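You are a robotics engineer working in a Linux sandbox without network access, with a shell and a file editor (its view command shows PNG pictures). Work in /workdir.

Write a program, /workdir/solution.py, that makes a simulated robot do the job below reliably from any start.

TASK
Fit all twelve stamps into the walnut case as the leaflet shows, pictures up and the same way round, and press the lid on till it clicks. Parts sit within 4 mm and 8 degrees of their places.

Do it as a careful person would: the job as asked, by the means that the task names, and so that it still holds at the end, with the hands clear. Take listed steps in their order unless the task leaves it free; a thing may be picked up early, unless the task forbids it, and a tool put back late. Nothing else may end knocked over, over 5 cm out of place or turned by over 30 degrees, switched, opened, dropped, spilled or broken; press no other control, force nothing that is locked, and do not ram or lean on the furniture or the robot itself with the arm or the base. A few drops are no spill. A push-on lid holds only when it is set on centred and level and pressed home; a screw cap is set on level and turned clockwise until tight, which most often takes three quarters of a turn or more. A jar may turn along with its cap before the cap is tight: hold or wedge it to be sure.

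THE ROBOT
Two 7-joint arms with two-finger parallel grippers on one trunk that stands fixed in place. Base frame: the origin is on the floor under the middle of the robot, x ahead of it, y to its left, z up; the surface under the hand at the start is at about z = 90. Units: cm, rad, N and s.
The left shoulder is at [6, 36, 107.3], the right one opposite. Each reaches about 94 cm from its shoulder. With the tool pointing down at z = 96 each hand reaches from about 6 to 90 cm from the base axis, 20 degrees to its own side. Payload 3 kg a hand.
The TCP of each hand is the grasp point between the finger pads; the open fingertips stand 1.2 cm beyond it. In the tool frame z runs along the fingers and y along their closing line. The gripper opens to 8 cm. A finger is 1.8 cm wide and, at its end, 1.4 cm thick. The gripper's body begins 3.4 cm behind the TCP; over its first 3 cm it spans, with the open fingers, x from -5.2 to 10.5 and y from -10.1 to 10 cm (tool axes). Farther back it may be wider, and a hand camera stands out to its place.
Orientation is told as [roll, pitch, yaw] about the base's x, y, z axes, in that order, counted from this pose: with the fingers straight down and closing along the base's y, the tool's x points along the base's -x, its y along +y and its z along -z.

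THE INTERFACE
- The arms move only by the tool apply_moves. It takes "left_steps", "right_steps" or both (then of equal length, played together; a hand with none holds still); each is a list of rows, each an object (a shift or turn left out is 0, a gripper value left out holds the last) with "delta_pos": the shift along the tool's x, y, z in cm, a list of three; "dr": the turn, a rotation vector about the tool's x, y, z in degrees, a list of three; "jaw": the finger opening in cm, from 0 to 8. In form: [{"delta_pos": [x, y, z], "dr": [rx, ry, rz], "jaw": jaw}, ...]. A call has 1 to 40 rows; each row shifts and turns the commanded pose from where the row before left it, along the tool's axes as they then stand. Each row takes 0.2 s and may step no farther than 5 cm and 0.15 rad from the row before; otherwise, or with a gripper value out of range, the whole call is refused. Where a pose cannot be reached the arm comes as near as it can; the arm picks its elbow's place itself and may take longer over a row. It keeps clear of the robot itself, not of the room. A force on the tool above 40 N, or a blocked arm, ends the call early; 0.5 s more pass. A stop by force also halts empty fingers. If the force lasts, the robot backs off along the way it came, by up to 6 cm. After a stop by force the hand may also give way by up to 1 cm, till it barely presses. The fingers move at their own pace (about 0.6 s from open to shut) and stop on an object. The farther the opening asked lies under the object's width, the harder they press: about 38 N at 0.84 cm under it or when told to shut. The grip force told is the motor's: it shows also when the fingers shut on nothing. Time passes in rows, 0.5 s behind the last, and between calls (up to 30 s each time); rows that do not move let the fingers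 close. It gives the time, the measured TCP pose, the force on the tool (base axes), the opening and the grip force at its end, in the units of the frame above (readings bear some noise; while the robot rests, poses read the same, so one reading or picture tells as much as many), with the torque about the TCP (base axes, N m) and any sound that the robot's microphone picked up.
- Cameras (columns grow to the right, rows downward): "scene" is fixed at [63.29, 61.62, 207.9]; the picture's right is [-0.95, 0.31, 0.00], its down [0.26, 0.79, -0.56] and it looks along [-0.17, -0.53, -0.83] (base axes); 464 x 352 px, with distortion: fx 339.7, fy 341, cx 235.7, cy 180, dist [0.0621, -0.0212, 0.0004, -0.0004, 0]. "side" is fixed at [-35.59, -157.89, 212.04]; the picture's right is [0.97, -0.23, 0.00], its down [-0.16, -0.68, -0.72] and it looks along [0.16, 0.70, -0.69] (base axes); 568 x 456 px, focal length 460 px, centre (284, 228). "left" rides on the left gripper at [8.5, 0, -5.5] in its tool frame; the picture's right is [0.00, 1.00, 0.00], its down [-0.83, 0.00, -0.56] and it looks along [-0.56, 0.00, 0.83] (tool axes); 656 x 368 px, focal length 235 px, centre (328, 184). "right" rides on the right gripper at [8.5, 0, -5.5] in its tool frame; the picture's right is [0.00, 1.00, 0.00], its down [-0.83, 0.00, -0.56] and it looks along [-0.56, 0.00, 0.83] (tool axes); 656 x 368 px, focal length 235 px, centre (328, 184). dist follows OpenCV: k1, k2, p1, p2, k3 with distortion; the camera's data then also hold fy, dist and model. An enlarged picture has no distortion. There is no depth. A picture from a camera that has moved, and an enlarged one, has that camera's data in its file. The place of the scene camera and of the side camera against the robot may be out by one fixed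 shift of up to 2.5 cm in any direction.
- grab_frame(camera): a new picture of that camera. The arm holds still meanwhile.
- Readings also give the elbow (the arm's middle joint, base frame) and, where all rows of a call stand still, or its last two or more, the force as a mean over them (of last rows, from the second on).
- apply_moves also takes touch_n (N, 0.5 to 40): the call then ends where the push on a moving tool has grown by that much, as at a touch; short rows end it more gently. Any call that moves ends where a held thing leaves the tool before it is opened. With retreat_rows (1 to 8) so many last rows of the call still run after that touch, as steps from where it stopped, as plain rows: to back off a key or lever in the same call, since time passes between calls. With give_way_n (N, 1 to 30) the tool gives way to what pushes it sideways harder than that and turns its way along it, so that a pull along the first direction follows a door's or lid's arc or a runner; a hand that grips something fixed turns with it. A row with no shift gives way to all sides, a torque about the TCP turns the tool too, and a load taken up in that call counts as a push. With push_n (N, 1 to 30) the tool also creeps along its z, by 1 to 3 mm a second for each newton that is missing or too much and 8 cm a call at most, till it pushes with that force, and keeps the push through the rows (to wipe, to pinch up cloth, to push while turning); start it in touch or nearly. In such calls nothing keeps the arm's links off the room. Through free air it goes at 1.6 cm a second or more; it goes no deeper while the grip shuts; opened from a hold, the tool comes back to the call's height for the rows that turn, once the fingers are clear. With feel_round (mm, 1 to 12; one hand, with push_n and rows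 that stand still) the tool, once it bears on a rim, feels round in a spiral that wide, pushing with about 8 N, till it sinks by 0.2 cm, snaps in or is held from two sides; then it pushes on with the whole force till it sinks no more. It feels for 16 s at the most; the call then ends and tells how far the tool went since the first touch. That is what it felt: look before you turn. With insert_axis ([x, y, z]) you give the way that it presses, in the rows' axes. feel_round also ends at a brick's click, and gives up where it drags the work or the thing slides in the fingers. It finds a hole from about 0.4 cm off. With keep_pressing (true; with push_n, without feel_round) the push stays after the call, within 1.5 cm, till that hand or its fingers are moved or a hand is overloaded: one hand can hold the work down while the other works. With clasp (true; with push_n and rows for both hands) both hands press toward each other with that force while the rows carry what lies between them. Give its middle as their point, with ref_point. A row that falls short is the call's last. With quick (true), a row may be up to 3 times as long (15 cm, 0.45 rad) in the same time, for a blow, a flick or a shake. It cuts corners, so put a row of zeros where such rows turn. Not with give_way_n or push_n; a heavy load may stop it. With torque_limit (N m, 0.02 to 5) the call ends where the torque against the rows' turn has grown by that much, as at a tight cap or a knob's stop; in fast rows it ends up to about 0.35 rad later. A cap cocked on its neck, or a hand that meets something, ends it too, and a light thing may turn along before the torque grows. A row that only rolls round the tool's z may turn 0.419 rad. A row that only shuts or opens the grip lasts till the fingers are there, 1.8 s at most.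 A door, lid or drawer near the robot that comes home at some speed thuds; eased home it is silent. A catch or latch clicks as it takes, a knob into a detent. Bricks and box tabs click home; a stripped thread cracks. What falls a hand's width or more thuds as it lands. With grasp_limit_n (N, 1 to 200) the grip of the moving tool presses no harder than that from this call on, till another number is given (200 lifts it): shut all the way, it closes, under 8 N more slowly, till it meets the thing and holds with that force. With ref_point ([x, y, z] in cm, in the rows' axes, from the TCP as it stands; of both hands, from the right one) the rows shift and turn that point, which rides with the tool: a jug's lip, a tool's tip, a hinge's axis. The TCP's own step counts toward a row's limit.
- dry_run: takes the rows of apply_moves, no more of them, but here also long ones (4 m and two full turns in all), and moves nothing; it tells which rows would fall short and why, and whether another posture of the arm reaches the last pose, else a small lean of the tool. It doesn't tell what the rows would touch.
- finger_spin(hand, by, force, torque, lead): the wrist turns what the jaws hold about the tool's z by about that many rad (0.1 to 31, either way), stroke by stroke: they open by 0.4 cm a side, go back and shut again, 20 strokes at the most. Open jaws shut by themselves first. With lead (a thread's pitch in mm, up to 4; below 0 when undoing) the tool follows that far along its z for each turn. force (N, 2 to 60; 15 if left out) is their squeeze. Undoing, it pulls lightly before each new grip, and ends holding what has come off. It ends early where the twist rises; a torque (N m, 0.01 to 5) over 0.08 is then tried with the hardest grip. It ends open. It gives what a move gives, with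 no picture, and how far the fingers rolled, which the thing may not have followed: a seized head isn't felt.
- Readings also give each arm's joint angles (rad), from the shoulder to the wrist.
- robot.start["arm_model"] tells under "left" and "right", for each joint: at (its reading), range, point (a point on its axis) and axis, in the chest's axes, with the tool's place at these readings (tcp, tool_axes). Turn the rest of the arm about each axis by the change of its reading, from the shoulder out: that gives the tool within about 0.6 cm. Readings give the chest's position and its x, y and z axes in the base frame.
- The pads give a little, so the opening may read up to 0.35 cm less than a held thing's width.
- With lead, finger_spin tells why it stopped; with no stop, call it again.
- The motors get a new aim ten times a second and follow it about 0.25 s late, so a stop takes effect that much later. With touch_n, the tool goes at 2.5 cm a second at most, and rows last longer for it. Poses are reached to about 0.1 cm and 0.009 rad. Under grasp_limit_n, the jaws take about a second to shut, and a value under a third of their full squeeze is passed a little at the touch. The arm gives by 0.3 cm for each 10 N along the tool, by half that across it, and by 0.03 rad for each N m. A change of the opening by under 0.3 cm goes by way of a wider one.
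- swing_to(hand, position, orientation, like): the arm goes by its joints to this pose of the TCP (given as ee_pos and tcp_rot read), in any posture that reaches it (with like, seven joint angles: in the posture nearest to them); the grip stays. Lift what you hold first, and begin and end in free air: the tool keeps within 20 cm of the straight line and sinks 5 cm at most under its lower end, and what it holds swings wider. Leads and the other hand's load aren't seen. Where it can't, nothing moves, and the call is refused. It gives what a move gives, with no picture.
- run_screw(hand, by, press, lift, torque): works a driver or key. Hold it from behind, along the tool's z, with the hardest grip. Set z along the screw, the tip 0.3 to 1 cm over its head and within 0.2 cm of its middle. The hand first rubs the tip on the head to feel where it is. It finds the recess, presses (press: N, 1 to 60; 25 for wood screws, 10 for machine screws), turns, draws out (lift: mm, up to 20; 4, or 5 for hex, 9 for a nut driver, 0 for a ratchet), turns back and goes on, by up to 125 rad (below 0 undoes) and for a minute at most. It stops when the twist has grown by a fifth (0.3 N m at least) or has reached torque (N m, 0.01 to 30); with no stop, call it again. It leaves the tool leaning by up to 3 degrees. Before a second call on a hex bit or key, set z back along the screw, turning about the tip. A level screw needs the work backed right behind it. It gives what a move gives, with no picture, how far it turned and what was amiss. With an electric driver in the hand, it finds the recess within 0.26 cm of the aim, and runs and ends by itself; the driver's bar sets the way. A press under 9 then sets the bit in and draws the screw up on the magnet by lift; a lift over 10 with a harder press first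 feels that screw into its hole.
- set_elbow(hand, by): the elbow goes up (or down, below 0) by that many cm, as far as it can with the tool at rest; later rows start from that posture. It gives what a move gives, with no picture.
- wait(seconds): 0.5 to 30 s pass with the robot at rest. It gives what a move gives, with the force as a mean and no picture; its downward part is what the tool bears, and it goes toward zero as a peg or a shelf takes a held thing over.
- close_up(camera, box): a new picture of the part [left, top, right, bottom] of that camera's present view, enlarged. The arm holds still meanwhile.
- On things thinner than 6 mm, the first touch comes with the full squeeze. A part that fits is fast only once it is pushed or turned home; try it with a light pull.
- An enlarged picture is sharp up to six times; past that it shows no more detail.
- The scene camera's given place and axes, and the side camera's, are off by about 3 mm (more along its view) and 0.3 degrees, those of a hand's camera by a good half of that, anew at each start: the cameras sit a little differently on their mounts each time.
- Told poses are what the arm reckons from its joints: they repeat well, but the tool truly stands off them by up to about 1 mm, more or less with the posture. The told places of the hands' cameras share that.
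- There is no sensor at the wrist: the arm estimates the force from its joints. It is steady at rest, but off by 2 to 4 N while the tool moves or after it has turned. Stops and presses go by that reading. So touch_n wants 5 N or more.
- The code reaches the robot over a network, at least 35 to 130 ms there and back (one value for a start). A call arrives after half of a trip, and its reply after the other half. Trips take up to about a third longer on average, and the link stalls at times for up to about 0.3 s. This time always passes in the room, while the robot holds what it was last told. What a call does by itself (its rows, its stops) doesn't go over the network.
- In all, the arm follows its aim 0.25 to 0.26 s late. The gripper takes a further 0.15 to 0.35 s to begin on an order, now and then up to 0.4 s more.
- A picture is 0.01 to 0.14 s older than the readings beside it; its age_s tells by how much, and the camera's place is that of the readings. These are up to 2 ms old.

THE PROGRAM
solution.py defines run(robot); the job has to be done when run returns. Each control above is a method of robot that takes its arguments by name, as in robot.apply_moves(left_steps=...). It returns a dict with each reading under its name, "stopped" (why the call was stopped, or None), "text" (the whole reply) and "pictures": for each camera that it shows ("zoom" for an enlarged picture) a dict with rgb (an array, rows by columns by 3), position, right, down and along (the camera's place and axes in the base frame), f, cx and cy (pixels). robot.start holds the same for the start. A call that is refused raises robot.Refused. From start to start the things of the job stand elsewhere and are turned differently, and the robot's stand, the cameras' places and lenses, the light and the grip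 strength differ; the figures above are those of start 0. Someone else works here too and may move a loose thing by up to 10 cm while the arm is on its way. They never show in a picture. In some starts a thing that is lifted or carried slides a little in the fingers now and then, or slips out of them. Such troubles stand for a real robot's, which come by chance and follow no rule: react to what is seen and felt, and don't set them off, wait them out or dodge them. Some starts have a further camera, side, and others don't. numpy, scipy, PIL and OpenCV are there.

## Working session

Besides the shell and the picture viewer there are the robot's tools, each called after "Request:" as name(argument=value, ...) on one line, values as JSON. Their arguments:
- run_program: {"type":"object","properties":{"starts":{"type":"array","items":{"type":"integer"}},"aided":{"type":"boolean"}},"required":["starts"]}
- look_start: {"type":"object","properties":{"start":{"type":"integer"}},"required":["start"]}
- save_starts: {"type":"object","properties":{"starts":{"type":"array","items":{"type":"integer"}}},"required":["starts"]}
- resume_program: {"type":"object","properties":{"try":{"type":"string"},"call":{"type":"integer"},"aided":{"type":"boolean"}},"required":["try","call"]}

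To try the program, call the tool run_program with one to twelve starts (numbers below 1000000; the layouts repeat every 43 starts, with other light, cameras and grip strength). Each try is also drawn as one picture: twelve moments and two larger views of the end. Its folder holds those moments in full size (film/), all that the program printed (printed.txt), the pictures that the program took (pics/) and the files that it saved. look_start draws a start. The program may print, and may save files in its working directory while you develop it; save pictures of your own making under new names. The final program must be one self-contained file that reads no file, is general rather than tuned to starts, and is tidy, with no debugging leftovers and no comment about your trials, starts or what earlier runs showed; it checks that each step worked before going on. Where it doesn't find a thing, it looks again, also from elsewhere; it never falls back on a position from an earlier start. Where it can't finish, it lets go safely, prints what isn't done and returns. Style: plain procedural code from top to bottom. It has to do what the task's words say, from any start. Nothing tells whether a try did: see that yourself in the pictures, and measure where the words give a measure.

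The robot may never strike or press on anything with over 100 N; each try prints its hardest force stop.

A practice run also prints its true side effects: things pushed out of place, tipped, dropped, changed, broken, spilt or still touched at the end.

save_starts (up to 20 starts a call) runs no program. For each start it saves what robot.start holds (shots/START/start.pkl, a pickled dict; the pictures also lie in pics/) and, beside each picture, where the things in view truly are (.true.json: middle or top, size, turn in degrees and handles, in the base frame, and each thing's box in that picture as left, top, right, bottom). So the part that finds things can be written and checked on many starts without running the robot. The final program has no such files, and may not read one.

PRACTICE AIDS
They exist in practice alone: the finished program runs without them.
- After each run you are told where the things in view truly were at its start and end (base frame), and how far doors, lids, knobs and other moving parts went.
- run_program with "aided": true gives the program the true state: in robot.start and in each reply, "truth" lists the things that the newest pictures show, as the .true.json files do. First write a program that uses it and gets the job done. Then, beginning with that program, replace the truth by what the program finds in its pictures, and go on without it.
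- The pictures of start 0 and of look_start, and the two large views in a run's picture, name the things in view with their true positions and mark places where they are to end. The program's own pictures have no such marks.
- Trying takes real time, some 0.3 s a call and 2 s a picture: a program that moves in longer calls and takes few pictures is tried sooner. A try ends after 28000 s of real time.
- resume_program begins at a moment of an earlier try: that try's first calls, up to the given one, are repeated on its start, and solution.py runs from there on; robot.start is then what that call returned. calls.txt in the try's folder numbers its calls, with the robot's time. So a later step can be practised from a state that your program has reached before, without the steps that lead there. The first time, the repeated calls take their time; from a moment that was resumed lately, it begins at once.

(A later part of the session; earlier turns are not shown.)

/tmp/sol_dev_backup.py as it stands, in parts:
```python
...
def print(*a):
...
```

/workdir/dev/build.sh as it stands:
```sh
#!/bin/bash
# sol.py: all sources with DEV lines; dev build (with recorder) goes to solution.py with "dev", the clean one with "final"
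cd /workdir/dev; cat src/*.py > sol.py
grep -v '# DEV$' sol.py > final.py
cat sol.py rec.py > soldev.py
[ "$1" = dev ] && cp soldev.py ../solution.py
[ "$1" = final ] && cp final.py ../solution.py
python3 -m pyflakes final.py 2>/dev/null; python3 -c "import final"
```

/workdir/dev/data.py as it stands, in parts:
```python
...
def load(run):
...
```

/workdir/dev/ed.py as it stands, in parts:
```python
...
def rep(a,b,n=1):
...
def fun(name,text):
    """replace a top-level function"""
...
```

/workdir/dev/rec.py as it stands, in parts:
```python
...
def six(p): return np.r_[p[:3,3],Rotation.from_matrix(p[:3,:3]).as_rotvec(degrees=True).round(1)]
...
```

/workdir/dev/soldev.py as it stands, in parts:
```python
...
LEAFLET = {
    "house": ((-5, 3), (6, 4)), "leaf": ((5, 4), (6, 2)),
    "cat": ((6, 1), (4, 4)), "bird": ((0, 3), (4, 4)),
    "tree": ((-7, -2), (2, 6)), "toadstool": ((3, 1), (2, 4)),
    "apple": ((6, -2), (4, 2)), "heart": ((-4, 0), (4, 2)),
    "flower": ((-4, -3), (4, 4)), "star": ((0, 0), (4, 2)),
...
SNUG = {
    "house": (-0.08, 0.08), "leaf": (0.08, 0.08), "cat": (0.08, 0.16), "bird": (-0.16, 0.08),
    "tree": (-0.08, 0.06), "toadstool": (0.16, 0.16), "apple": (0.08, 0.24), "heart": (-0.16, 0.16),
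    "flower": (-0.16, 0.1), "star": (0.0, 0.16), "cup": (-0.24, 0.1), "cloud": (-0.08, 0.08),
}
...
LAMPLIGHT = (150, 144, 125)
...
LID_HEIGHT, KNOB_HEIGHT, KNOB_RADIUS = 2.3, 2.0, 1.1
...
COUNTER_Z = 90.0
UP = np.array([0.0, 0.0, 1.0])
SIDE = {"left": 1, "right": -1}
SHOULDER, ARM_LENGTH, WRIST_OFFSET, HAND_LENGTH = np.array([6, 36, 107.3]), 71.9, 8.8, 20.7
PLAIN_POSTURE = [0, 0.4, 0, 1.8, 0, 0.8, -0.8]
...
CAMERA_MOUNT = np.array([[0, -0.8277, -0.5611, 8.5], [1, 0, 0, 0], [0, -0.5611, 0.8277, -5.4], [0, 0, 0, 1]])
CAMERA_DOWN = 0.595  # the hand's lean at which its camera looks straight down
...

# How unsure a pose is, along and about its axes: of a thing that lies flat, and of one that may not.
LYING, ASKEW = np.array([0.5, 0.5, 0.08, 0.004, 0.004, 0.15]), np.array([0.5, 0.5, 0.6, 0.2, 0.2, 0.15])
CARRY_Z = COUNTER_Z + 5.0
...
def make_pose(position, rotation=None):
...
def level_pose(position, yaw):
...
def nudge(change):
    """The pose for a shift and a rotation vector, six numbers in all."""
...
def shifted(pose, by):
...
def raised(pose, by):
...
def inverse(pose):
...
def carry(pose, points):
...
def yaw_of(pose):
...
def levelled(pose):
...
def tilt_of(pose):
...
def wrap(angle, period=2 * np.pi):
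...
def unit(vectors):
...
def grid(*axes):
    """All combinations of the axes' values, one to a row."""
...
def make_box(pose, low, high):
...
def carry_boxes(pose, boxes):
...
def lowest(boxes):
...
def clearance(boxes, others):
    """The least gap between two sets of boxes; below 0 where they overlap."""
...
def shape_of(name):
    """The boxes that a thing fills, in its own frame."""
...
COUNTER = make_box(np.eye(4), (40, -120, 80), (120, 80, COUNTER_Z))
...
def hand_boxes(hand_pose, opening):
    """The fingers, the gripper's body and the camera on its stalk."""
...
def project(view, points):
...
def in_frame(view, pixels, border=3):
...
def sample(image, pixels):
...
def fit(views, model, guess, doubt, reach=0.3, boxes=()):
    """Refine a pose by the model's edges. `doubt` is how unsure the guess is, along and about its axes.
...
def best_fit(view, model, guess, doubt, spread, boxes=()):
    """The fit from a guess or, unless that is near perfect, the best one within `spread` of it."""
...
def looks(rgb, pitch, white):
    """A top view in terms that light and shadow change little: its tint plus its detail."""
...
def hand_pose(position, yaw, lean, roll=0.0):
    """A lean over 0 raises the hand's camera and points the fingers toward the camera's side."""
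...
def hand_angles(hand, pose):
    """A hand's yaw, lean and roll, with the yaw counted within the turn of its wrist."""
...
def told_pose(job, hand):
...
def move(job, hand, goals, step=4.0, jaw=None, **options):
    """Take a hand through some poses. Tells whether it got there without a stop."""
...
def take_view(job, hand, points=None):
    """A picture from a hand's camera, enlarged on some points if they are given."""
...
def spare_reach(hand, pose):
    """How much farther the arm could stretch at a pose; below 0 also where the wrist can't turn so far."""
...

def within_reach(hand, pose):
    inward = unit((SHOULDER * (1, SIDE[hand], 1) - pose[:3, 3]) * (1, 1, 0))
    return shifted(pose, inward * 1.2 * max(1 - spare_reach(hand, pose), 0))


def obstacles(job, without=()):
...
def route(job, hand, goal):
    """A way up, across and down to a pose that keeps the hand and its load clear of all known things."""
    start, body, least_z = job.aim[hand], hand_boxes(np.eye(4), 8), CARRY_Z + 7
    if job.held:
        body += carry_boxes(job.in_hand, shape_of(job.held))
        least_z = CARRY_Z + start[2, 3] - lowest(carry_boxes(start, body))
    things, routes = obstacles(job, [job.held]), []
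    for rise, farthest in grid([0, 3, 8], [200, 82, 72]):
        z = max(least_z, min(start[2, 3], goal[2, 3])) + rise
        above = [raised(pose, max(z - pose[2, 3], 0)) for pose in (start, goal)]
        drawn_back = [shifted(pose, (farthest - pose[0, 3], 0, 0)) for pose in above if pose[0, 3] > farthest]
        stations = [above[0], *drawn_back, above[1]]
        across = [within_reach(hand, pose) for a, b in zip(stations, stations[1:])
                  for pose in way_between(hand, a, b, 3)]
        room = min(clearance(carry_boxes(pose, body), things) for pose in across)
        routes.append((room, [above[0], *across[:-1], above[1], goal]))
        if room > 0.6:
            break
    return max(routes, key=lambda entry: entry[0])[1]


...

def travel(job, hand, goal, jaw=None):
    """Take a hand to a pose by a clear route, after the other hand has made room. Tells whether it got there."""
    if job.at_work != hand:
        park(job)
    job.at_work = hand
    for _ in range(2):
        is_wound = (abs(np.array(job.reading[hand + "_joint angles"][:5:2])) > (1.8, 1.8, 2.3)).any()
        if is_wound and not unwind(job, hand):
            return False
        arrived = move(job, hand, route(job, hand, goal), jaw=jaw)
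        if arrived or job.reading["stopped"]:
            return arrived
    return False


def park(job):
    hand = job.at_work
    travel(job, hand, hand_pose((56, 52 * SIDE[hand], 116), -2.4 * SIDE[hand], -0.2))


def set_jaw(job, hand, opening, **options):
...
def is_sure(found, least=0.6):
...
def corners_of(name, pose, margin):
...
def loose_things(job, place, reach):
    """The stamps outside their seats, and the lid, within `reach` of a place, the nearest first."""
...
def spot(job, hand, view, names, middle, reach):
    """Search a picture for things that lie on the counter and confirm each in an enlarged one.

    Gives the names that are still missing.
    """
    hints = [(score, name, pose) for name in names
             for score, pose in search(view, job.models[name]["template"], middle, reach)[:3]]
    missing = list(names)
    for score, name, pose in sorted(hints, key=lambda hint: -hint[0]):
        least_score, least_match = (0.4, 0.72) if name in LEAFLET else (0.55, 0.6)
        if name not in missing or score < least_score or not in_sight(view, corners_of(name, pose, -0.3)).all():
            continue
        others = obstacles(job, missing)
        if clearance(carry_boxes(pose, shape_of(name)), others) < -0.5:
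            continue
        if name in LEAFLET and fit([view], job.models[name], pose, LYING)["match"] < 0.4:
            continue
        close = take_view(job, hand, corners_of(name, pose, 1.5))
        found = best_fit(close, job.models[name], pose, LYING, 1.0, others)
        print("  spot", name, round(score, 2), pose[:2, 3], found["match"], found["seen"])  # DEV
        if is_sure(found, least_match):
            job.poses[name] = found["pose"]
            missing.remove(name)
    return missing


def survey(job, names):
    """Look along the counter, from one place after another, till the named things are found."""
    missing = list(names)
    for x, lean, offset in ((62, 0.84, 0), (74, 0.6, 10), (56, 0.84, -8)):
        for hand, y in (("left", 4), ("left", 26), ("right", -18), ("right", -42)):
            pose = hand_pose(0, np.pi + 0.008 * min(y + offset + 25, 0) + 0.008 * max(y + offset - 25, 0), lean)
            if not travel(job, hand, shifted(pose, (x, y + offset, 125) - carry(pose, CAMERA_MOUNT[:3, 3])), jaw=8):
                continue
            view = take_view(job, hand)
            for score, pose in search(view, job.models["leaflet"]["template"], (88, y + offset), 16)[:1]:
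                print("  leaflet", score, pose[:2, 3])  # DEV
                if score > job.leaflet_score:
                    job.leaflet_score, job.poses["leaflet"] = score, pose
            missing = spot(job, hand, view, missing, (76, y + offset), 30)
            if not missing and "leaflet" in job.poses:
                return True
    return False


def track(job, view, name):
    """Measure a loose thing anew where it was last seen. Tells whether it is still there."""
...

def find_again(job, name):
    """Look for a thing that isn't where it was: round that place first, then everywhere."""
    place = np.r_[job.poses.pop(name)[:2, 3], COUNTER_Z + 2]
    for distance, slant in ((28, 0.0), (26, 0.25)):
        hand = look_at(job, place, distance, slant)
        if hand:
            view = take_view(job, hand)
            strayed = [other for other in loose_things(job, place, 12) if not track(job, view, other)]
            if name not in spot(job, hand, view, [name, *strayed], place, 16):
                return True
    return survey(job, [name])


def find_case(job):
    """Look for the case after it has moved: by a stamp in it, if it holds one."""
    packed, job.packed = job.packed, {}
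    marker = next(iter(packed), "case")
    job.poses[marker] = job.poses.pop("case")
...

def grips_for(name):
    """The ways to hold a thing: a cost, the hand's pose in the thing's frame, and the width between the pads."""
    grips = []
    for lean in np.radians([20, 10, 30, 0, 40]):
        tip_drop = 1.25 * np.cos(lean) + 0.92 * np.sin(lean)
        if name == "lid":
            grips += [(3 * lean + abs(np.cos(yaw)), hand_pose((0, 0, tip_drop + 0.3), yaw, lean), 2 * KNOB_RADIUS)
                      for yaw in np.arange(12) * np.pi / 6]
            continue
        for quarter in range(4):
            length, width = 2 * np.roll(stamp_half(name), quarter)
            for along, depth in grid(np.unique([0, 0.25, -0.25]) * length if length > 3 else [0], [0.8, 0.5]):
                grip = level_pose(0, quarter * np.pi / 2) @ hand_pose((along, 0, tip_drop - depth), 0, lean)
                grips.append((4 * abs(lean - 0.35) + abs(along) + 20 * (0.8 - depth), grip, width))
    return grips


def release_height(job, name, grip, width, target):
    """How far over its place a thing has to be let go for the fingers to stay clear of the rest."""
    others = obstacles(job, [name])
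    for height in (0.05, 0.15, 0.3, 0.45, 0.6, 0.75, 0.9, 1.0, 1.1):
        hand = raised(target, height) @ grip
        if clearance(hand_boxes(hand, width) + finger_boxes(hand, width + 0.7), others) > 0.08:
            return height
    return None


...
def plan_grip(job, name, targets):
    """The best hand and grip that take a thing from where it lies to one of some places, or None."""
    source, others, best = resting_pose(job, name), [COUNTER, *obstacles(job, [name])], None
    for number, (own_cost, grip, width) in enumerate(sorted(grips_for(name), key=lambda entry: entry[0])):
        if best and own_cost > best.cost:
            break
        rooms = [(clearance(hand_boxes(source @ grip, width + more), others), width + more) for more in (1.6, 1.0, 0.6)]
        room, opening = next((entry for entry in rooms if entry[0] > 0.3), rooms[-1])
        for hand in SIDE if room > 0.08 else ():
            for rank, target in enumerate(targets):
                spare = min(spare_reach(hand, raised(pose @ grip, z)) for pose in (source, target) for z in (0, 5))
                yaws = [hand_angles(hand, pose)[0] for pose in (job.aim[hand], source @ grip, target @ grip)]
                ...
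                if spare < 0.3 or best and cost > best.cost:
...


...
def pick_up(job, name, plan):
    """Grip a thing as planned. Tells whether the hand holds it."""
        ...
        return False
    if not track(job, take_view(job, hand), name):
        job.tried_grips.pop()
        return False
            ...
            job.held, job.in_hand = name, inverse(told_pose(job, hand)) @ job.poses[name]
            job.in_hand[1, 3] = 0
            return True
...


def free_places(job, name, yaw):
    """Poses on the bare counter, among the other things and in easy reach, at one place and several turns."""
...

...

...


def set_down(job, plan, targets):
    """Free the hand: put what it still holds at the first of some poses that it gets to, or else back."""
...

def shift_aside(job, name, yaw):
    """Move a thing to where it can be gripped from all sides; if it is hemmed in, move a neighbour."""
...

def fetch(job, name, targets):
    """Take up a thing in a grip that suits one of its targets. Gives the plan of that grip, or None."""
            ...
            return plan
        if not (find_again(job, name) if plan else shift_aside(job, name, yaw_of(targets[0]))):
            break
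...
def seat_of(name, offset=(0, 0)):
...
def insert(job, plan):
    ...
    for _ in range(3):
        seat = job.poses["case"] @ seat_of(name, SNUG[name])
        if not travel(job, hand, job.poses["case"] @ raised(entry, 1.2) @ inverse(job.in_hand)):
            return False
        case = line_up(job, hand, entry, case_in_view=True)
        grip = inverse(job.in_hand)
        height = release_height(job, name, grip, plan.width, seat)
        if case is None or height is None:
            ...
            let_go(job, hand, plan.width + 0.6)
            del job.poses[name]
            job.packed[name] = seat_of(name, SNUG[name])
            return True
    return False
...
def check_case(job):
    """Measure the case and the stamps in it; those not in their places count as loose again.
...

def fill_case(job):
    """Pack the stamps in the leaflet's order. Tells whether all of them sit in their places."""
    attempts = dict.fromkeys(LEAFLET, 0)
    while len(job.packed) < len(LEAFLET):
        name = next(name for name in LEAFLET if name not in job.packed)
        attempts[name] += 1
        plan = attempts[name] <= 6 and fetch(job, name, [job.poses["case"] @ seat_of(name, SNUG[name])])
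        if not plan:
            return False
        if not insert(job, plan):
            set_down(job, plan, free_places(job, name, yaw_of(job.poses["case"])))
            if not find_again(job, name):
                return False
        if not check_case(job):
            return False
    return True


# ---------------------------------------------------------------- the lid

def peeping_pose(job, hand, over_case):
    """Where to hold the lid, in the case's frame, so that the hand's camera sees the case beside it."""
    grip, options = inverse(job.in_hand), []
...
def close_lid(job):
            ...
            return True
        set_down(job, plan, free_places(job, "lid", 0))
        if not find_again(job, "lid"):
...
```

View /tmp/m.png

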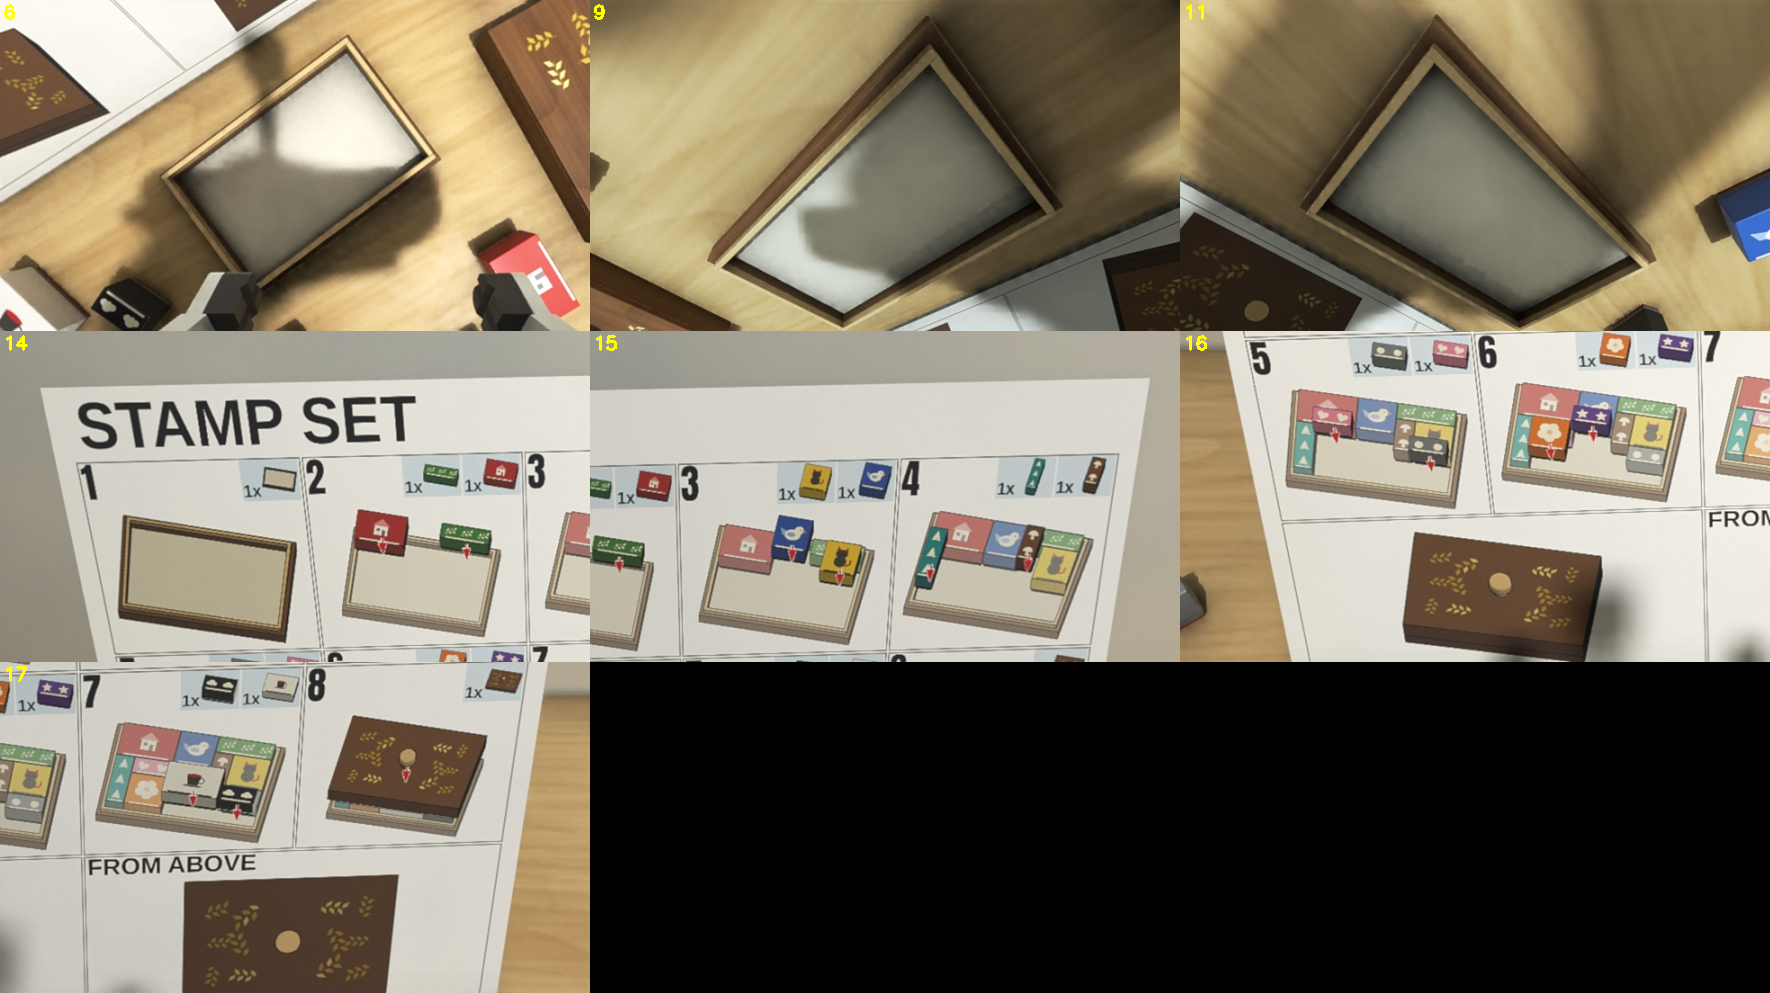

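View /workdir/runs/015_start22/pics/000_scene.png

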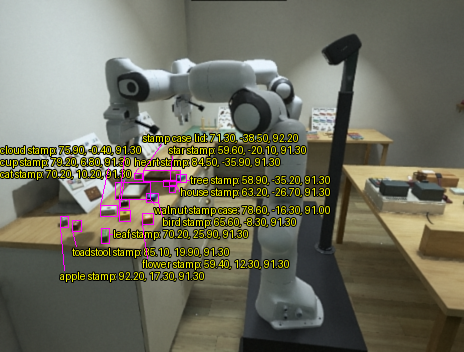

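```bash
cd /workdir/dev; cat > q.py <<'E'
import sys
from data import *
log=load(sys.argv[1])
for i,(n,k,r) in list(enumerate(log))[int(sys.argv[2]):int(sys.argv[3])+1]:
    for h in ('left','right'):
        if n=='swing_to' and k['hand']==h or n=='apply_moves' and h+'_steps' in k and len(k[h+'_steps'])>(3 if len(sys.argv)<5 else 0): print(i,h[0],len(k.get(h+'_steps',[])),np.round(r[h+'_ee_pos'],1).tolist(),np.degrees(r[h+'_tcp_rot']).round().astype(int).tolist(),np.round(r[h+'_joint angles'],1).tolist(),r[h+'_grip_width'],r['t'])
E
./p q.py 013_start7 228 248; ./d 013_start7 | grep "^238"; echo; ./p q.py 013_start1 236 288;  ./d 013_start1 | sed -n '/^240/,/^256/p' | cut -c1-120
```

```text
228 l 6 [89.3, 41.5, 93.1] [0, 20, 173] [-0.2, 0.9, 0.1, 1.1, -0.0, 0.8, -3.3] 3.55 347.1
230 l 17 [75.8, 5.2, 97.8] [-1, 20, -92] [0.6, 1.0, -0.3, 0.7, -0.1, 1.6, -1.1] 1.83 352.2
234 l 9 [75.9, 5.5, 94.7] [0, 20, -91] [0.6, 1.0, -0.3, 0.8, -0.1, 1.5, -1.1] 1.83 356.1
238 l 15 [75.9, 5.5, 100.7] [0, 20, -92] [0.6, 1.1, -0.3, 0.5, -0.1, 1.7, -1.2] 7.95 360.5
239 l 14 [71.2, 7.5, 102.7] [0, 34, 179] [0.6, 0.3, -0.2, 1.9, -0.4, 0.4, -2.3] 7.95 364.2
241 l 18 [55.8, 52.0, 116.0] [0, -12, -137] [0.1, 0.0, -0.5, 1.8, 0.1, 1.5, -2.8] 7.95 369.6
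242 r 19 [94.1, -28.1, 97.3] [0, 40, 157] [2.8, -1.2, -2.2, 0.9, -1.5, 0.9, -2.1] 3.83 373.9
244 r 6 [94.2, -28.1, 94.1] [0, 40, 157] [2.8, -1.3, -2.2, 0.9, -1.6, 0.9, -2.0] 3.83 376.1
246 r 14 [66.0, -30.1, 112.0] [0, 40, 157] [1.6, -0.4, -1.3, 2.2, -1.2, 0.8, -1.8] 2.08 380.7
247 r 0 [66.0, -30.0, 111.9] [0, 40, 157] [0.7, -0.1, -0.6, 2.2, -0.8, 0.5, -2.0] 2.08 382.9
248 r 16 [73.9, 7.9, 99.0] [0, 40, -122] [-0.1, 0.8, 0.8, 1.5, -0.4, 0.3, -3.5] 2.08 386.7
238 MISS [2.82 1.91 4.25 41.1 -11.4 -80.2] ['left hand out of reach, approached as far as the arm can: row 2 (row 2: the arm is stretched; short by 1.2 cm and .0 rad)']

236 l 14 [84.1, 40.0, 96.6] [0, 20, -131] [0.2, 0.7, -0.2, 1.3, -0.1, 0.8, -2.2] 5.51 394.4
238 l 8 [77.6, 37.9, 110.9] [0, 34, -162] [0.2, 0.3, -0.2, 1.8, -0.3, 0.5, -2.6] 7.99 396.8
241 l 40 [93.4, 40.8, 99.4] [0, 40, 135] [0.1, 1.2, -0.6, 0.7, 1.2, 1.1, 1.9] 7.51 406.4
244 l 6 [93.3, 40.8, 93.5] [0, 40, 135] [0.1, 1.2, -0.5, 0.7, 1.2, 1.1, 1.8] 7.51 409.5
246 l 22 [83.0, 27.3, 98.8] [-1, 40, 114] [0.4, 0.8, -0.6, 1.4, 1.2, 1.1, 1.4] 0.0 413.6
249 l 6 [80.2, 33.6, 110.7] [0, 34, 115] [0.4, 0.6, -0.7, 1.4, 1.0, 1.3, 1.6] 7.99 418.1
252 l 37 [87.8, 36.1, 96.9] [0, 40, -147] [0.2, 0.8, -0.3, 1.4, -0.5, 0.4, -2.1] 4.5 426.5
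254 l 6 [87.8, 36.1, 93.7] [1, 40, -147] [0.2, 0.8, -0.3, 1.4, -0.5, 0.4, -2.0] 4.5 428.6
256 l 39 [73.0, 8.5, 98.3] [0, 40, 102] [0.7, 0.6, -0.5, 1.7, 1.2, 0.9, 1.4] 3.82 438.5
258 l 4 [73.0, 8.6, 97.0] [0, 40, 102] [0.7, 0.6, -0.5, 1.7, 1.2, 0.9, 1.3] 3.82 440.0
260 l 11 [73.3, 8.8, 94.8] [0, 40, 102] [0.7, 0.6, -0.5, 1.7, 1.2, 0.9, 1.3] 3.82 442.9
264 l 4 [73.3, 10.4, 102.7] [0, 34, 102] [0.7, 0.5, -0.6, 1.6, 1.0, 1.0, 1.5] 7.99 446.7
266 l 24 [61.5, 22.5, 96.6] [0, 20, -53] [0.7, 0.4, -0.4, 1.9, -0.1, 1.2, -0.6] 5.51 452.9
268 l 6 [61.4, 22.6, 93.3] [0, 20, -53] [0.7, 0.4, -0.4, 1.9, -0.0, 1.2, -0.6] 5.51 455.0
270 l 19 [73.7, 2.0, 97.9] [0, 20, -167] [0.6, 0.6, -0.1, 1.5, -0.3, 0.8, -2.2] 3.83 461.0
274 l 10 [73.8, 2.2, 94.7] [0, 20, -168] [0.5, 0.7, -0.1, 1.5, -0.3, 0.7, -2.2] 3.83 465.1
278 l 5 [68.6, 3.0, 102.7] [0, 34, -167] [0.7, 0.4, -0.2, 1.8, -0.6, 0.6, -1.9] 7.99 469.1
280 l 19 [56.1, 52.1, 116.0] [0, -12, -138] [0.2, 0.0, -0.5, 1.8, 0.1, 1.5, -2.8] 7.99 474.5
281 r 15 [82.6, -36.4, 97.4] [0, 40, 177] [2.3, -0.9, -2.2, 1.7, -1.4, 0.5, -2.2] 3.82 478.0
283 r 6 [82.6, -36.4, 94.2] [0, 40, 177] [2.4, -0.9, -2.3, 1.7, -1.5, 0.4, -2.1] 3.82 480.1
285 r 11 [65.9, -30.0, 111.9] [0, 40, 177] [1.4, -0.4, -1.3, 2.3, -1.1, 0.5, -2.2] 2.11 484.3
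286 r 0 [66.0, -30.0, 111.9] [0, 40, 177] [1.4, -0.4, -1.3, 2.2, -1.1, 0.5, -2.2] 2.11 485.0
287 r 17 [69.7, 10.8, 99.1] [0, 40, 162] [1.3, 0.9, -0.8, 1.4, -0.0, 0.7, -2.0] 2.11 489.1
240 spot cup .83 [93.26 40.64] .99 1.0
240 ASIDE
240 cup left cost 6.4 w 5.9 open 7.5 yaw/lean [73. 40.] at [61.54 -.42]
243 track cup .99 1.0 [.02 -.01 -.08]
245 grip 5.83 5.92
246 STOP stopped in row 10 (left hand): the held thing left the tool; the commanded pose is now the measured one
246 MISS [-24.39 -12.23 -22.1 27.6 .3 -31.9] ['stopped in row 10 (left hand): the held thing left the tool; the commande
248 MISS [-.26 -.15 -.01 0 -.2 -.1] []
251 spot cup .75 [89.2 36.99] .99 1.0
251 cup left cost 16.0 w 3.9 open 4.5 yaw/lean [103. 40.] at [73.6 7.36]
253 track cup .99 1.0 [.05 .02 -.02]
255 grip 3.82 3.92
255 way [-.2 -9.] [.15 .12] [-.03 -.18] [-.24 .12]
257 held .99 .91 [.09 .01 -.01 0 0 .2] loose .99 [.09 .01 -.01 -.1 -.8 .3]
257 case .93 .28 [0 -.05 0 0 -.2 0] [0 .01]
257 miss [.02 .02 1.25 .1 -.1 .2]
259 held .99 .91 [0 0 0 0 0 .] loose .99 [0 0 0 -.2 -.9 .1]
259 case .94 .29 [-.01 .02 -.01 0 -.2 0] [0 .01]
259 miss [-.02 0 -.04 .1 -.1 .2]
260 in .6 [.6, -1.0, -.5] 442.9
261 held .99 .91 [.05 0 -.11 0 0 .2] loose .99 [.05 0 -.13 -.1 2. 0]
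261 off [.12 -.03 .52 .1 -.1 -.2] .52
265 case .95 .52 [0 -.01 .02 -.1 -.1 0] [0 .]
265 cup .99 [-.23 .11 -.5] (-.24, .1) free .99 [-.05 -.5 -2.]
265 walls [0 .]
265 cloud left cost 2.8 w 3.9 open 5.5 yaw/lean [-167. 20.] at [73.7 2.09]
267 track cloud 1.0 1.0 [-.06 .03 -.03]
269 grip 3.83 3.92
269 way [-.31 -9.] [9. .3] [-.01 0] [-.12 .12]
271 held 1.0 1.0 [0 .01 -.09 .1 0 0] loose 1.0 [0 .01 -.07 1.1 0 0]
271 case .97 .49 [-.01 0 .01 0 0 0] [0 .]
271 miss [.02 -.05 1.14 0 -.1 .1]
273 held 1.0 1.0 [0 -.01 -.02 .1 0 0] loose 1.0 [0 0 .01 .9 0 0]
273 case .98 .49 [-.01 .02 -.01 .2 0 0] [0 .]
273 miss [.02 .03 .04 0 -.1 .1]
274 in .75 [.6, -.1, -.6] 465.1
275 held .99 1.0 [0 0 0 .1 0 0] loose .99 [0 .02 .03 .8 0 0]
275 off [-.04 0 .75 0 -.1 -.3] .75
279 case .91 .53 [.02 .04 .03 .2 .1 0] [0 .]
279 cup .99 [-.02 .05 1.2] (-.24, .1) free .99 [.08 -.3 -1.8]
279 cloud 1.0 [-.06 .09 0] (-.08, .08) free 1.0 [-.02 -1.8 0]
279 lid right cost 3.5 w 2.2 open 3.8 yaw/lean [163. 40.] at [76.28 8.74]
282 track lid .98 .62 [.02 .03 -.01]
284 grip 2.11 2.2
286 UNWOUND [1.43, -.36, -1.30, 2.25, -1.05, .45, -2.22]
288 held .98 .62 [.06 .09 -.01 .1 -.1 0] loose .98 [.06 .09 -.01 .2 -.2 0]
288 case .98 .18 [-.17 -.04 -.02 .1 .2 -.1] [.01 .01]
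288 miss [.12 .06 .99 0 -.1 .2]
290 held .98 .62 [0 0 0 0 0 .] loose .98 [0 0 0 .1 -.1 0]
290 case .97 .19 [.01 -.02 -.03 0 .1 -.1] [.01 .01]
290 miss [-.04 -.03 .03 .1 -.1 -.2]
292 held .98 .62 [0 0 0 0 0 -.] loose .98 [0 0 0 .1 0 0]
292 case .96 .19 [-.01 .01 .02 -.1 .1 0] [.01 .01]
292 miss [.03 .02 -.03 -.2 .3 .2]
294 held .99 .62 [0 0 0 0 0 -.] loose .99 [0 0 0 0 0 -.]
294 miss [0 .04 -.05 -.2 .3 .2]
296 held .99 .62 [0 0 0 0 0 -.] loose .99 [0 0 0 0 0 -.]
296 miss [.01 -.08 .04 -.2 .3 -.3]
298 held .99 .62 [0 0 0 0 0 -.] loose .99 [0 0 0 0 0 -.]
298 miss [-.01 .01 .02 -.2 .3 .1]
299 STOP stopped in row 12 (right hand): the force on the tool changed by as much as was asked; the commanded pose now l
299 MISS [.41 .01 -.52 .2 -.3 -.1] ["stopped in row 12 (right hand): the force on the tool changed by as much as was ask
300 held .99 .62 [.01 .01 0 .1 -.2 -.1] loose .99 [.01 .01 0 .4 -.4 0]
300 lid on [-.04 .03 .18 0 .1 .1] False
301 SOUND ['heard: snap']
301 MISS [-.16 -.01 .15 .1 -.1 0] []
304 MISS [-.48 .1 -.39 .2 .1 .2] []
304 All twelve stamps are in their places and the lid has clicked.
```

```bash
cd /workdir/dev; cat > /tmp/e.py <<'E'
from ed import *
# ---- motion
fun('within_reach','''
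def within_reach(hand, pose, spare):
    inward = unit((SHOULDER * (1, SIDE[hand], 1) - pose[:3, 3]) * (1, 1, 0))
    return shifted(pose, inward * 1.2 * max(spare - spare_reach(hand, pose), 0))
''')
rep('within_reach(hand, pose) for a, b','within_reach(hand, pose, 1) for a, b')
rep('[above[0], *across[:-1], above[1], goal]','[within_reach(hand, above[0], 0.2), *across, goal]')
fun('unwind','''
def is_wound(job, hand):
    """Whether the joints that turn an arm about its length have drifted toward their ends."""
    return (abs(np.array(job.reading[hand + "_joint angles"][:5:2])) > (1.7, 1.7, 2.3)).any()


def unwind(job, hand):
    """Bring an arm back to a plain posture, high over the counter."""
    yaw = hand_angles(hand, job.aim[hand])[0]
    move(job, hand, route(job, hand, hand_pose((68, 30 * SIDE[hand], 112), yaw, 0.1)))
    if job.reading["stopped"]:
        return
    try:
        job.reading = job.robot.swing_to(hand=hand, position=job.reading[hand + "_ee_pos"],
                                         orientation=job.reading[hand + "_tcp_rot"], like=PLAIN_POSTURE)
    except job.robot.Refused as e: print("  REFUSED", e); return  # DEV
    except job.robot.Refused:
        return
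    print("  UNWOUND", job.reading[hand + "_joint angles"])  # DEV
    job.aim[hand] = told_pose(job, hand)
''')
fun('travel','''
def travel(job, hand, goal, jaw=None):
    """Take a hand to a pose by a clear route, after the other hand has made room. Tells whether it got there."""
    if job.at_work != hand:
        park(job)
    job.at_work = hand
    arrived = move(job, hand, route(job, hand, goal), jaw=jaw)
    if not job.reading["stopped"] and is_wound(job, hand):
        unwind(job, hand)
        arrived = False
    return arrived or not job.reading["stopped"] and move(job, hand, route(job, hand, goal))
''')
rep('hand_pose((56, 52 * SIDE[hand], 116), -2.4 * SIDE[hand], -0.2)','hand_pose((54, 68 * SIDE[hand], 109), -2.0 * SIDE[hand], 0.1)')
fun('look_at','''
def look_at(job, point, distance, side=None):
    """Bring a hand's camera over a point, or to one side of it (a yaw). Gives that hand, or None."""
    options, sight = [], distance * np.array([0, -0.1 if side is None else 0.28, 1])
    for hand in SIDE:
        now = hand_angles(hand, job.aim[hand])[0]
        yaws = now + np.arange(12) * np.pi / 6 if side is None else [side]
        for yaw, more_lean in grid(yaws, [0, 0.2]):
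            pose = hand_pose(0, yaw, more_lean + (CAMERA_DOWN if side is None else 0))
            pose = shifted(pose, point - carry(pose @ CAMERA_MOUNT, sight))
            if spare_reach(hand, pose) > 2 and clearance(hand_boxes(pose, 8), obstacles(job)) > 2:
                cost = (abs(hand_angles(hand, pose)[0] - now) + 3 * (hand != job.at_work)
                        + 2 * abs(wrap(yaw - np.pi)) + 20 * more_lean)
                options.append((cost, hand, pose))
    for _, hand, pose in sorted(options, key=lambda option: option[0])[:3]:
        if travel(job, hand, pose, jaw=8):
            return hand
    return None
''')
# ---- vision
fun('search','''
def search(view, template, middle, reach, slope=np.eye(4)):
    """The poses within `reach` of a place at which a template matches best, with their scores.

    The template's face lies level unless a turn is given as its `slope`.
    """
    pitch, centre = 0.22, np.array([*middle[:2], COUNTER_Z + template["face_z"]])
    ray = unit(centre - view["camera"][:3, 3])
    if ray @ slope[:3, 2] > -0.4:
        return []
    axes = slope[:2, :2] - np.outer(ray[:2] / ray[2], slope[2, :2])
    radius = int(np.linalg.norm(template["half"]) * np.linalg.norm(axes, 2) / pitch) + 1
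    size = fft.next_fast_len(2 * (int(reach / pitch) + radius), True)
    marks = (np.arange(size) - size / 2) * pitch
    points = centre + grid(marks, marks, [0]).reshape(size, size, 3)
    image = looks(sample(view["rgb"], project(view, points)), pitch, LAMPLIGHT).transpose(2, 0, 1)
    spectra = fft.rfft2(np.vstack([image, (image ** 2).sum(0, keepdims=True)]))
    marks = np.arange(radius, -radius - 1, -1) * pitch
    offsets = grid(marks, marks).reshape(len(marks), len(marks), 2) @ np.linalg.inv(axes).T
    scores = []
    for yaw in template["yaws"]:
        local = offsets @ level_pose(0, yaw)[:2, :2]
        mask = (abs(local) < template["half"]).all(2)
        face = sample(template["looks"], (local + template["half"] + 2) * 10 - 0.5).transpose(2, 0, 1) * mask
        products = spectra * fft.rfft2(np.vstack([face, mask[None]]), (size, size))
        shared, whole = fft.irfft2([products[:3].sum(0), products[3]], (size, size))[:, 2 * radius:, 2 * radius:]
        scores.append(2 * shared / (whole + (face ** 2).sum()))
    best, yaws = np.max(scores, 0), template["yaws"][np.argmax(scores, 0)]
    points = points[radius:-radius, radius:-radius]
    peaks = (best == ndimage.maximum_filter(best, 5)) & in_frame(view, project(view, points))
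    origins = points + UP * (template["origin_z"] - template["face_z"])
    return [(best[i, j], shifted(slope @ level_pose(0, yaws[i, j]), origins[i, j]))
            for i, j in np.argwhere(peaks)[np.argsort(-best[peaks])[:3]]]
''')
rep('["template"], middle, reach)[:3]]','["template"], middle, reach)]')
rep('''def survey(job''','''def spot_askew(job, hand, view, name, middle, tilts):
    """Search a picture for a thing that has fallen: tilted, on its side or on top of others.

    It is measured from two places. Tells whether it was found.
    """
    model, hints = job.models[name], []
    for tilt in tilts:
        for way in np.linspace(0, 2 * np.pi, int(14 * np.sin(tilt)) + 1, endpoint=False):
            slope = nudge([0, 0, 0, tilt * np.cos(way), tilt * np.sin(way), 0])
            for by in grid([-10, 0, 10], [-10, 0, 10], [0]):
                hints += search(view, model["template"], middle + by, 5.5, slope)[:1]
    hints.sort(key=lambda hint: -hint[0])
    fits = [fit([view], model, pose, FALLEN, 0.4) for _, pose in hints[:24]]
    fits = sorted((found for found in fits if is_sure(found, 0.55)), key=lambda found: -found["match"])[:8]
    print("  askew", name, np.array([h[0] for h in hints[:3]]), [(round(f["match"], 2), *f["pose"][:3, 3].round(1).tolist(), round(np.degrees(tilt_of(f["pose"])))) for f in fits[:2]])  # DEV
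    if not fits:
        return False
    corners = corners_of(name, fits[0]["pose"], 2.5)
    views = [take_view(job, hand, corners)]
    fits = [best_fit(views[0], model, found["pose"], FALLEN, 0.5) for found in fits]
    fits = [found for found in fits if is_sure(found, 0.55)]
    aside = job.aim[hand][:3, :2] @ (-3, 5) * (1, 1, 0) + 2 * UP
    if not fits or not travel(job, hand, within_reach(hand, shifted(job.aim[hand], aside), 1)):
        return False
    views.append(take_view(job, hand, corners))
    found = max((fit(views, model, found["pose"], FALLEN, 0.4) for found in fits), key=lambda found: found["match"])
    print("  ASKEW", name, round(found["match"], 2), found["pose"][:3, 3], round(np.degrees(tilt_of(found["pose"]))), truth(name, found["pose"]))  # DEV
    if is_sure(found, 0.65):
        job.poses[name] = found["pose"]
    return is_sure(found, 0.65)


def survey(job''')
rep('''LYING, ASKEW = np.array([0.5, 0.5, 0.08, 0.004, 0.004, 0.15]), np.array([0.5, 0.5, 0.6, 0.2, 0.2, 0.15])''','''LYING = np.array([0.5, 0.5, 0.08, 0.004, 0.004, 0.15])
ASKEW = np.array([0.5, 0.5, 0.6, 0.2, 0.2, 0.15])
FALLEN = np.array([2.0, 2.0, 2.0, 0.2, 0.2, 0.2])''')
rep('of a thing that lies flat, and of one that may not.','of a thing that lies flat, that may not, or that has fallen.')
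fun('find_again','''
def find_again(job, name):
    """Look for a thing that isn't where it was: over that place, from all sides of it, and then everywhere."""
    place = np.r_[job.poses.pop(name)[:2, 3], COUNTER_Z + 2]
    for side in (None, 0, 2.1, -2.1, 1.05, -1.05, np.pi):
        hand = look_at(job, place, 26 if side is None else 23, side)
        if not hand:
            continue
        view = take_view(job, hand)
        strayed = [other for other in loose_things(job, place, 12) if side is None and not track(job, view, other)]
        tilts = [0, 0.25] if name not in LEAFLET else [0, 0.45, 0.85] if side is None else [0, 0.6, 1.15, np.pi / 2]
        if name not in spot(job, hand, view, [name, *strayed], place, 16):
            return True
        if name != "case" and spot_askew(job, hand, view, name, place, tilts):
            return True
    return survey(job, [name])
''')
rep('''        if is_sure(found, least_match):
''','''        free = fit([close], job.models[name], found["pose"], ASKEW, 0.25, others)
        if abs(free["pose"][2, 3] - pose[2, 3]) > 0.3 or free["match"] > found["match"] + 0.04: print("     FREE", round(free["match"], 2), six(inverse(found["pose"]) @ free["pose"]), truth(name, found["pose"]))  # DEV
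        if is_sure(found, least_match):
''')
# ---- grips
fun('grips_for','''
def grips_for(name, pose):
    """The ways to hold a thing that lies so: a cost, the hand's pose in its frame, and the width between the pads."""
    grips, (middle, half) = [], shape_of(name)[0]
    for lean in np.radians([20, 10, 30, 0, 40, 45, -20] if tilt_of(pose) > 0.5 else [20, 10, 30, 0, 40]):
        tip_drop = 1.25 * np.cos(lean) + 0.92 * abs(np.sin(lean))
        if name == "lid":
            grips += [(3 * lean + abs(np.cos(yaw)), hand_pose((0, 0, tip_drop + 0.3), yaw, lean), 2 * KNOB_RADIUS)
                      for yaw in np.arange(12) * np.pi / 6]
            continue
        for axes in Rotation.create_group("O").as_matrix():
            if pose[2, :3] @ axes[:, 2] < 0.4:
                continue
            length, width, height = 2 * half @ abs(axes)
            for along, depth in grid([0, length / 4, -length / 4] if length > 3 else [0], [0.8, 0.5]):
                grip = middle @ make_pose(0, axes) @ hand_pose((along, 0, height / 2 + tip_drop - depth), 0, lean)
                cost = 4 * abs(lean - 0.35) + abs(along) + 20 * (0.8 - depth) + 8 * abs((pose @ grip)[2, 1])
                grips.append((cost + 6 * (1 - axes[2, 2]), grip, width))
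    return sorted(grips, key=lambda entry: entry[0])
''')
rep('enumerate(sorted(grips_for(name), key=lambda entry: entry[0]))','enumerate(grips_for(name, source))')
rep('''    others = obstacles(job, [name])
    for height in''','''    others = [COUNTER, *obstacles(job, [name])]
    for height in''')
rep('''    if not track(job, take_view(job, hand), name):
''','''    view = take_view(job, hand)
    shows_its_top = unit((view["camera"] - plan.source)[:3, 3]) @ plan.source[:3, 2] > 0.45
    if shows_its_top and not track(job, view, name):
''')
rep('job.in_hand[1, 3] = 0','job.in_hand[1, 3] = inverse(plan.grip)[1, 3]')
fun('free_places','''
def free_places(job, name, attitude):
    """Poses on the bare counter, among the other things and in easy reach: one place, at several turns."""
    others, radius = obstacles(job, [name]), np.linalg.norm(job.models[name]["template"]["half"])
    (near, right), (far, left) = job.area
    places, ample = grid(np.arange(near, far, 1.5), np.arange(right, left, 1.5), [COUNTER_Z]), 2.5
    if tilt_of(attitude) > 0.2:
        ample = 9
    rooms = [clearance([make_box(make_pose(place), (-radius, -radius, 0), (radius, radius, 3))], others)
             for place in places]
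    merits = (10 * np.minimum(rooms, ample) - np.linalg.norm(places[:, :2] - (62, 0), axis=1)
              + 10 * np.minimum(places[:, 0] - near - radius + 3, 0))
    attitude = make_pose(0, attitude[:3, :3])
    attitude = raised(attitude, -lowest(carry_boxes(attitude, shape_of(name))))
    return [level_pose(places[merits.argmax()], turn * np.pi / 3) @ attitude for turn in (0, 1, -1, 2, -2, 3)]
''')
fun('shift_aside','''
def ways_to_lie(job, name):
    """How to set a thing down: upright; if it lies on its side, rolled so far that it tips back, or else as it is."""
    pose = job.poses[name]
    if tilt_of(pose) < 0.8:
        return [levelled(job.poses["case"])]
    roll = unit(np.cross(pose[:3, 2], UP)) * (tilt_of(pose) - 0.4)
    return [nudge([0, 0, 0, *roll]) @ pose, pose]


def shift_aside(job, name):
    """Move a thing to where it can be gripped from all sides; if it is hemmed in, move a neighbour."""
    for mover in loose_things(job, job.poses[name][:3, 3], 8):
        for attitude in ways_to_lie(job, mover):
            plan = plan_grip(job, mover, free_places(job, mover, attitude))
            if not plan:
                continue
            print("ASIDE", round(np.degrees(tilt_of(attitude))))  # DEV
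            if not pick_up(job, mover, plan):
                return find_again(job, mover)
            set_down(job, plan, [plan.target])
            stands = tilt_of(job.poses[mover]) < 0.08 and abs(job.poses[mover] - plan.target).max() < 0.6
            return stands or find_again(job, mover)
    return False
''')
rep('shift_aside(job, name, yaw_of(targets[0]))','shift_aside(job, name)')
rep('free_places(job, name, yaw_of(job.poses["case"]))','free_places(job, name, levelled(plan.target))')
rep('free_places(job, "lid", 0)','free_places(job, "lid", levelled(plan.target))')
rep('''            del job.poses[name]
            job.packed[name] = seat_of(name, SNUG[name])
            return True''','''            job.poses[name] = seat
            return True''')
fun('fill_case','''
def fill_case(job):
    """Pack the stamps in the leaflet's order. Tells whether all of them sit in their places."""
    attempts = dict.fromkeys(LEAFLET, 0)
    while len(job.packed) < len(LEAFLET):
        name = next(name for name in LEAFLET if name not in job.packed)
        seat = seat_of(name, SNUG[name])
        attempts[name] += 1
        plan = attempts[name] <= 6 and fetch(job, name, [job.poses["case"] @ seat])
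        if not plan:
            return False
        if not insert(job, plan):
            set_down(job, plan, free_places(job, name, levelled(plan.target)))
            if not find_again(job, name):
                return False
        if abs(job.poses[name] - job.poses["case"] @ seat).max() < 0.7:
            job.packed[name] = seat
            del job.poses[name]
        if not check_case(job):
            return False
    return True
''')
rep('''        seat = job.poses["case"] @ seat_of(name, SNUG[name])
        if not travel(job, hand, job.poses["case"] @ raised(entry''','''        if not travel(job, hand, job.poses["case"] @ raised(entry''')
rep('''        grip = inverse(job.in_hand)
        height =''','''        grip, seat = inverse(job.in_hand), job.poses["case"] @ seat_of(name, SNUG[name])
        height =''')
E
./p /tmp/e.py; cat >> rec.py <<'E'
def truth(name,pose):
    T=_R[0].truth if _R[0] else {}
    t=T.get({'lid':'stamp case lid','case':'walnut stamp case'}.get(name,name+' stamp'))
    if not t: return ''
    mid=carry(pose,(0,0,{'lid':-.15,'case':1}.get(name,-1.3)))
    return 'err %s true tilt %s'%(mid-t['centre'],t['tilt'])
E
cat > sab.py <<'E'

_rng=np.random.default_rng(int(_time.time()*1000)%100000); _done=set()
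def _drop(job,plan):
    name,hand=job.held,plan.hand; _done.add(name); case=job.poses['case']
    mode=_rng.choice(MODES) if name!='lid' else 'case'
    for _ in range(400):
        yaw,lean,_r=hand_angles(hand,plan.target@plan.grip); yaw+=_rng.uniform(-1,1)
        xy=carry(case,(_rng.uniform(-10,10),_rng.uniform(-7,7),0))
        if mode=='slot': xy=plan.target[:3,3]+_rng.uniform(-1.2,1.2,3); yaw=hand_angles(hand,plan.target@plan.grip)[0]+_rng.uniform(-.2,.2)
        if mode=='stamp':
            c=[n for n in LEAFLET if n in job.poses and n!=name]
            if c: xy=job.poses[_rng.choice(c)][:3,3]+_rng.uniform(-2.5,2.5,3)
        if mode=='side': xy=np.array([_rng.uniform(64,84),_rng.uniform(-25,25),0]); lean+=_rng.choice([.9,-.9]); yaw+=_rng.uniform(-2,2)
        p=hand_pose(0,yaw,lean); p=shifted(p,xy-(p@job.in_hand)[:3,3])
        body=carry_boxes(p@job.in_hand,shape_of(name))+hand_boxes(p,8)
        p=raised(p,95-lowest(body))
        if spare_reach(hand,p)>2 and clearance(hand_boxes(p,8),obstacles(job,[name]))>1 and lean>-.65 and xy[0]>60: break
    print('DROP',name,mode,xy[:2])
    if travel(job,hand,p):
        set_jaw(job,hand,8); set_jaw(job,hand,0)
    return False
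_insert,_press=insert,press_on
def insert(job,plan): return _insert(job,plan) if job.held in _done else _drop(job,plan)
def press_on(job,plan): return _press(job,plan) if job.held in _done else _drop(job,plan)
MODES=['case','case','slot','stamp','side']
E
cat >> build.sh <<'E'
[ "$1" = sab ] && cat soldev.py sab.py > ../solution.py; true
E
./build.sh sab
```

```text
(no output)
```

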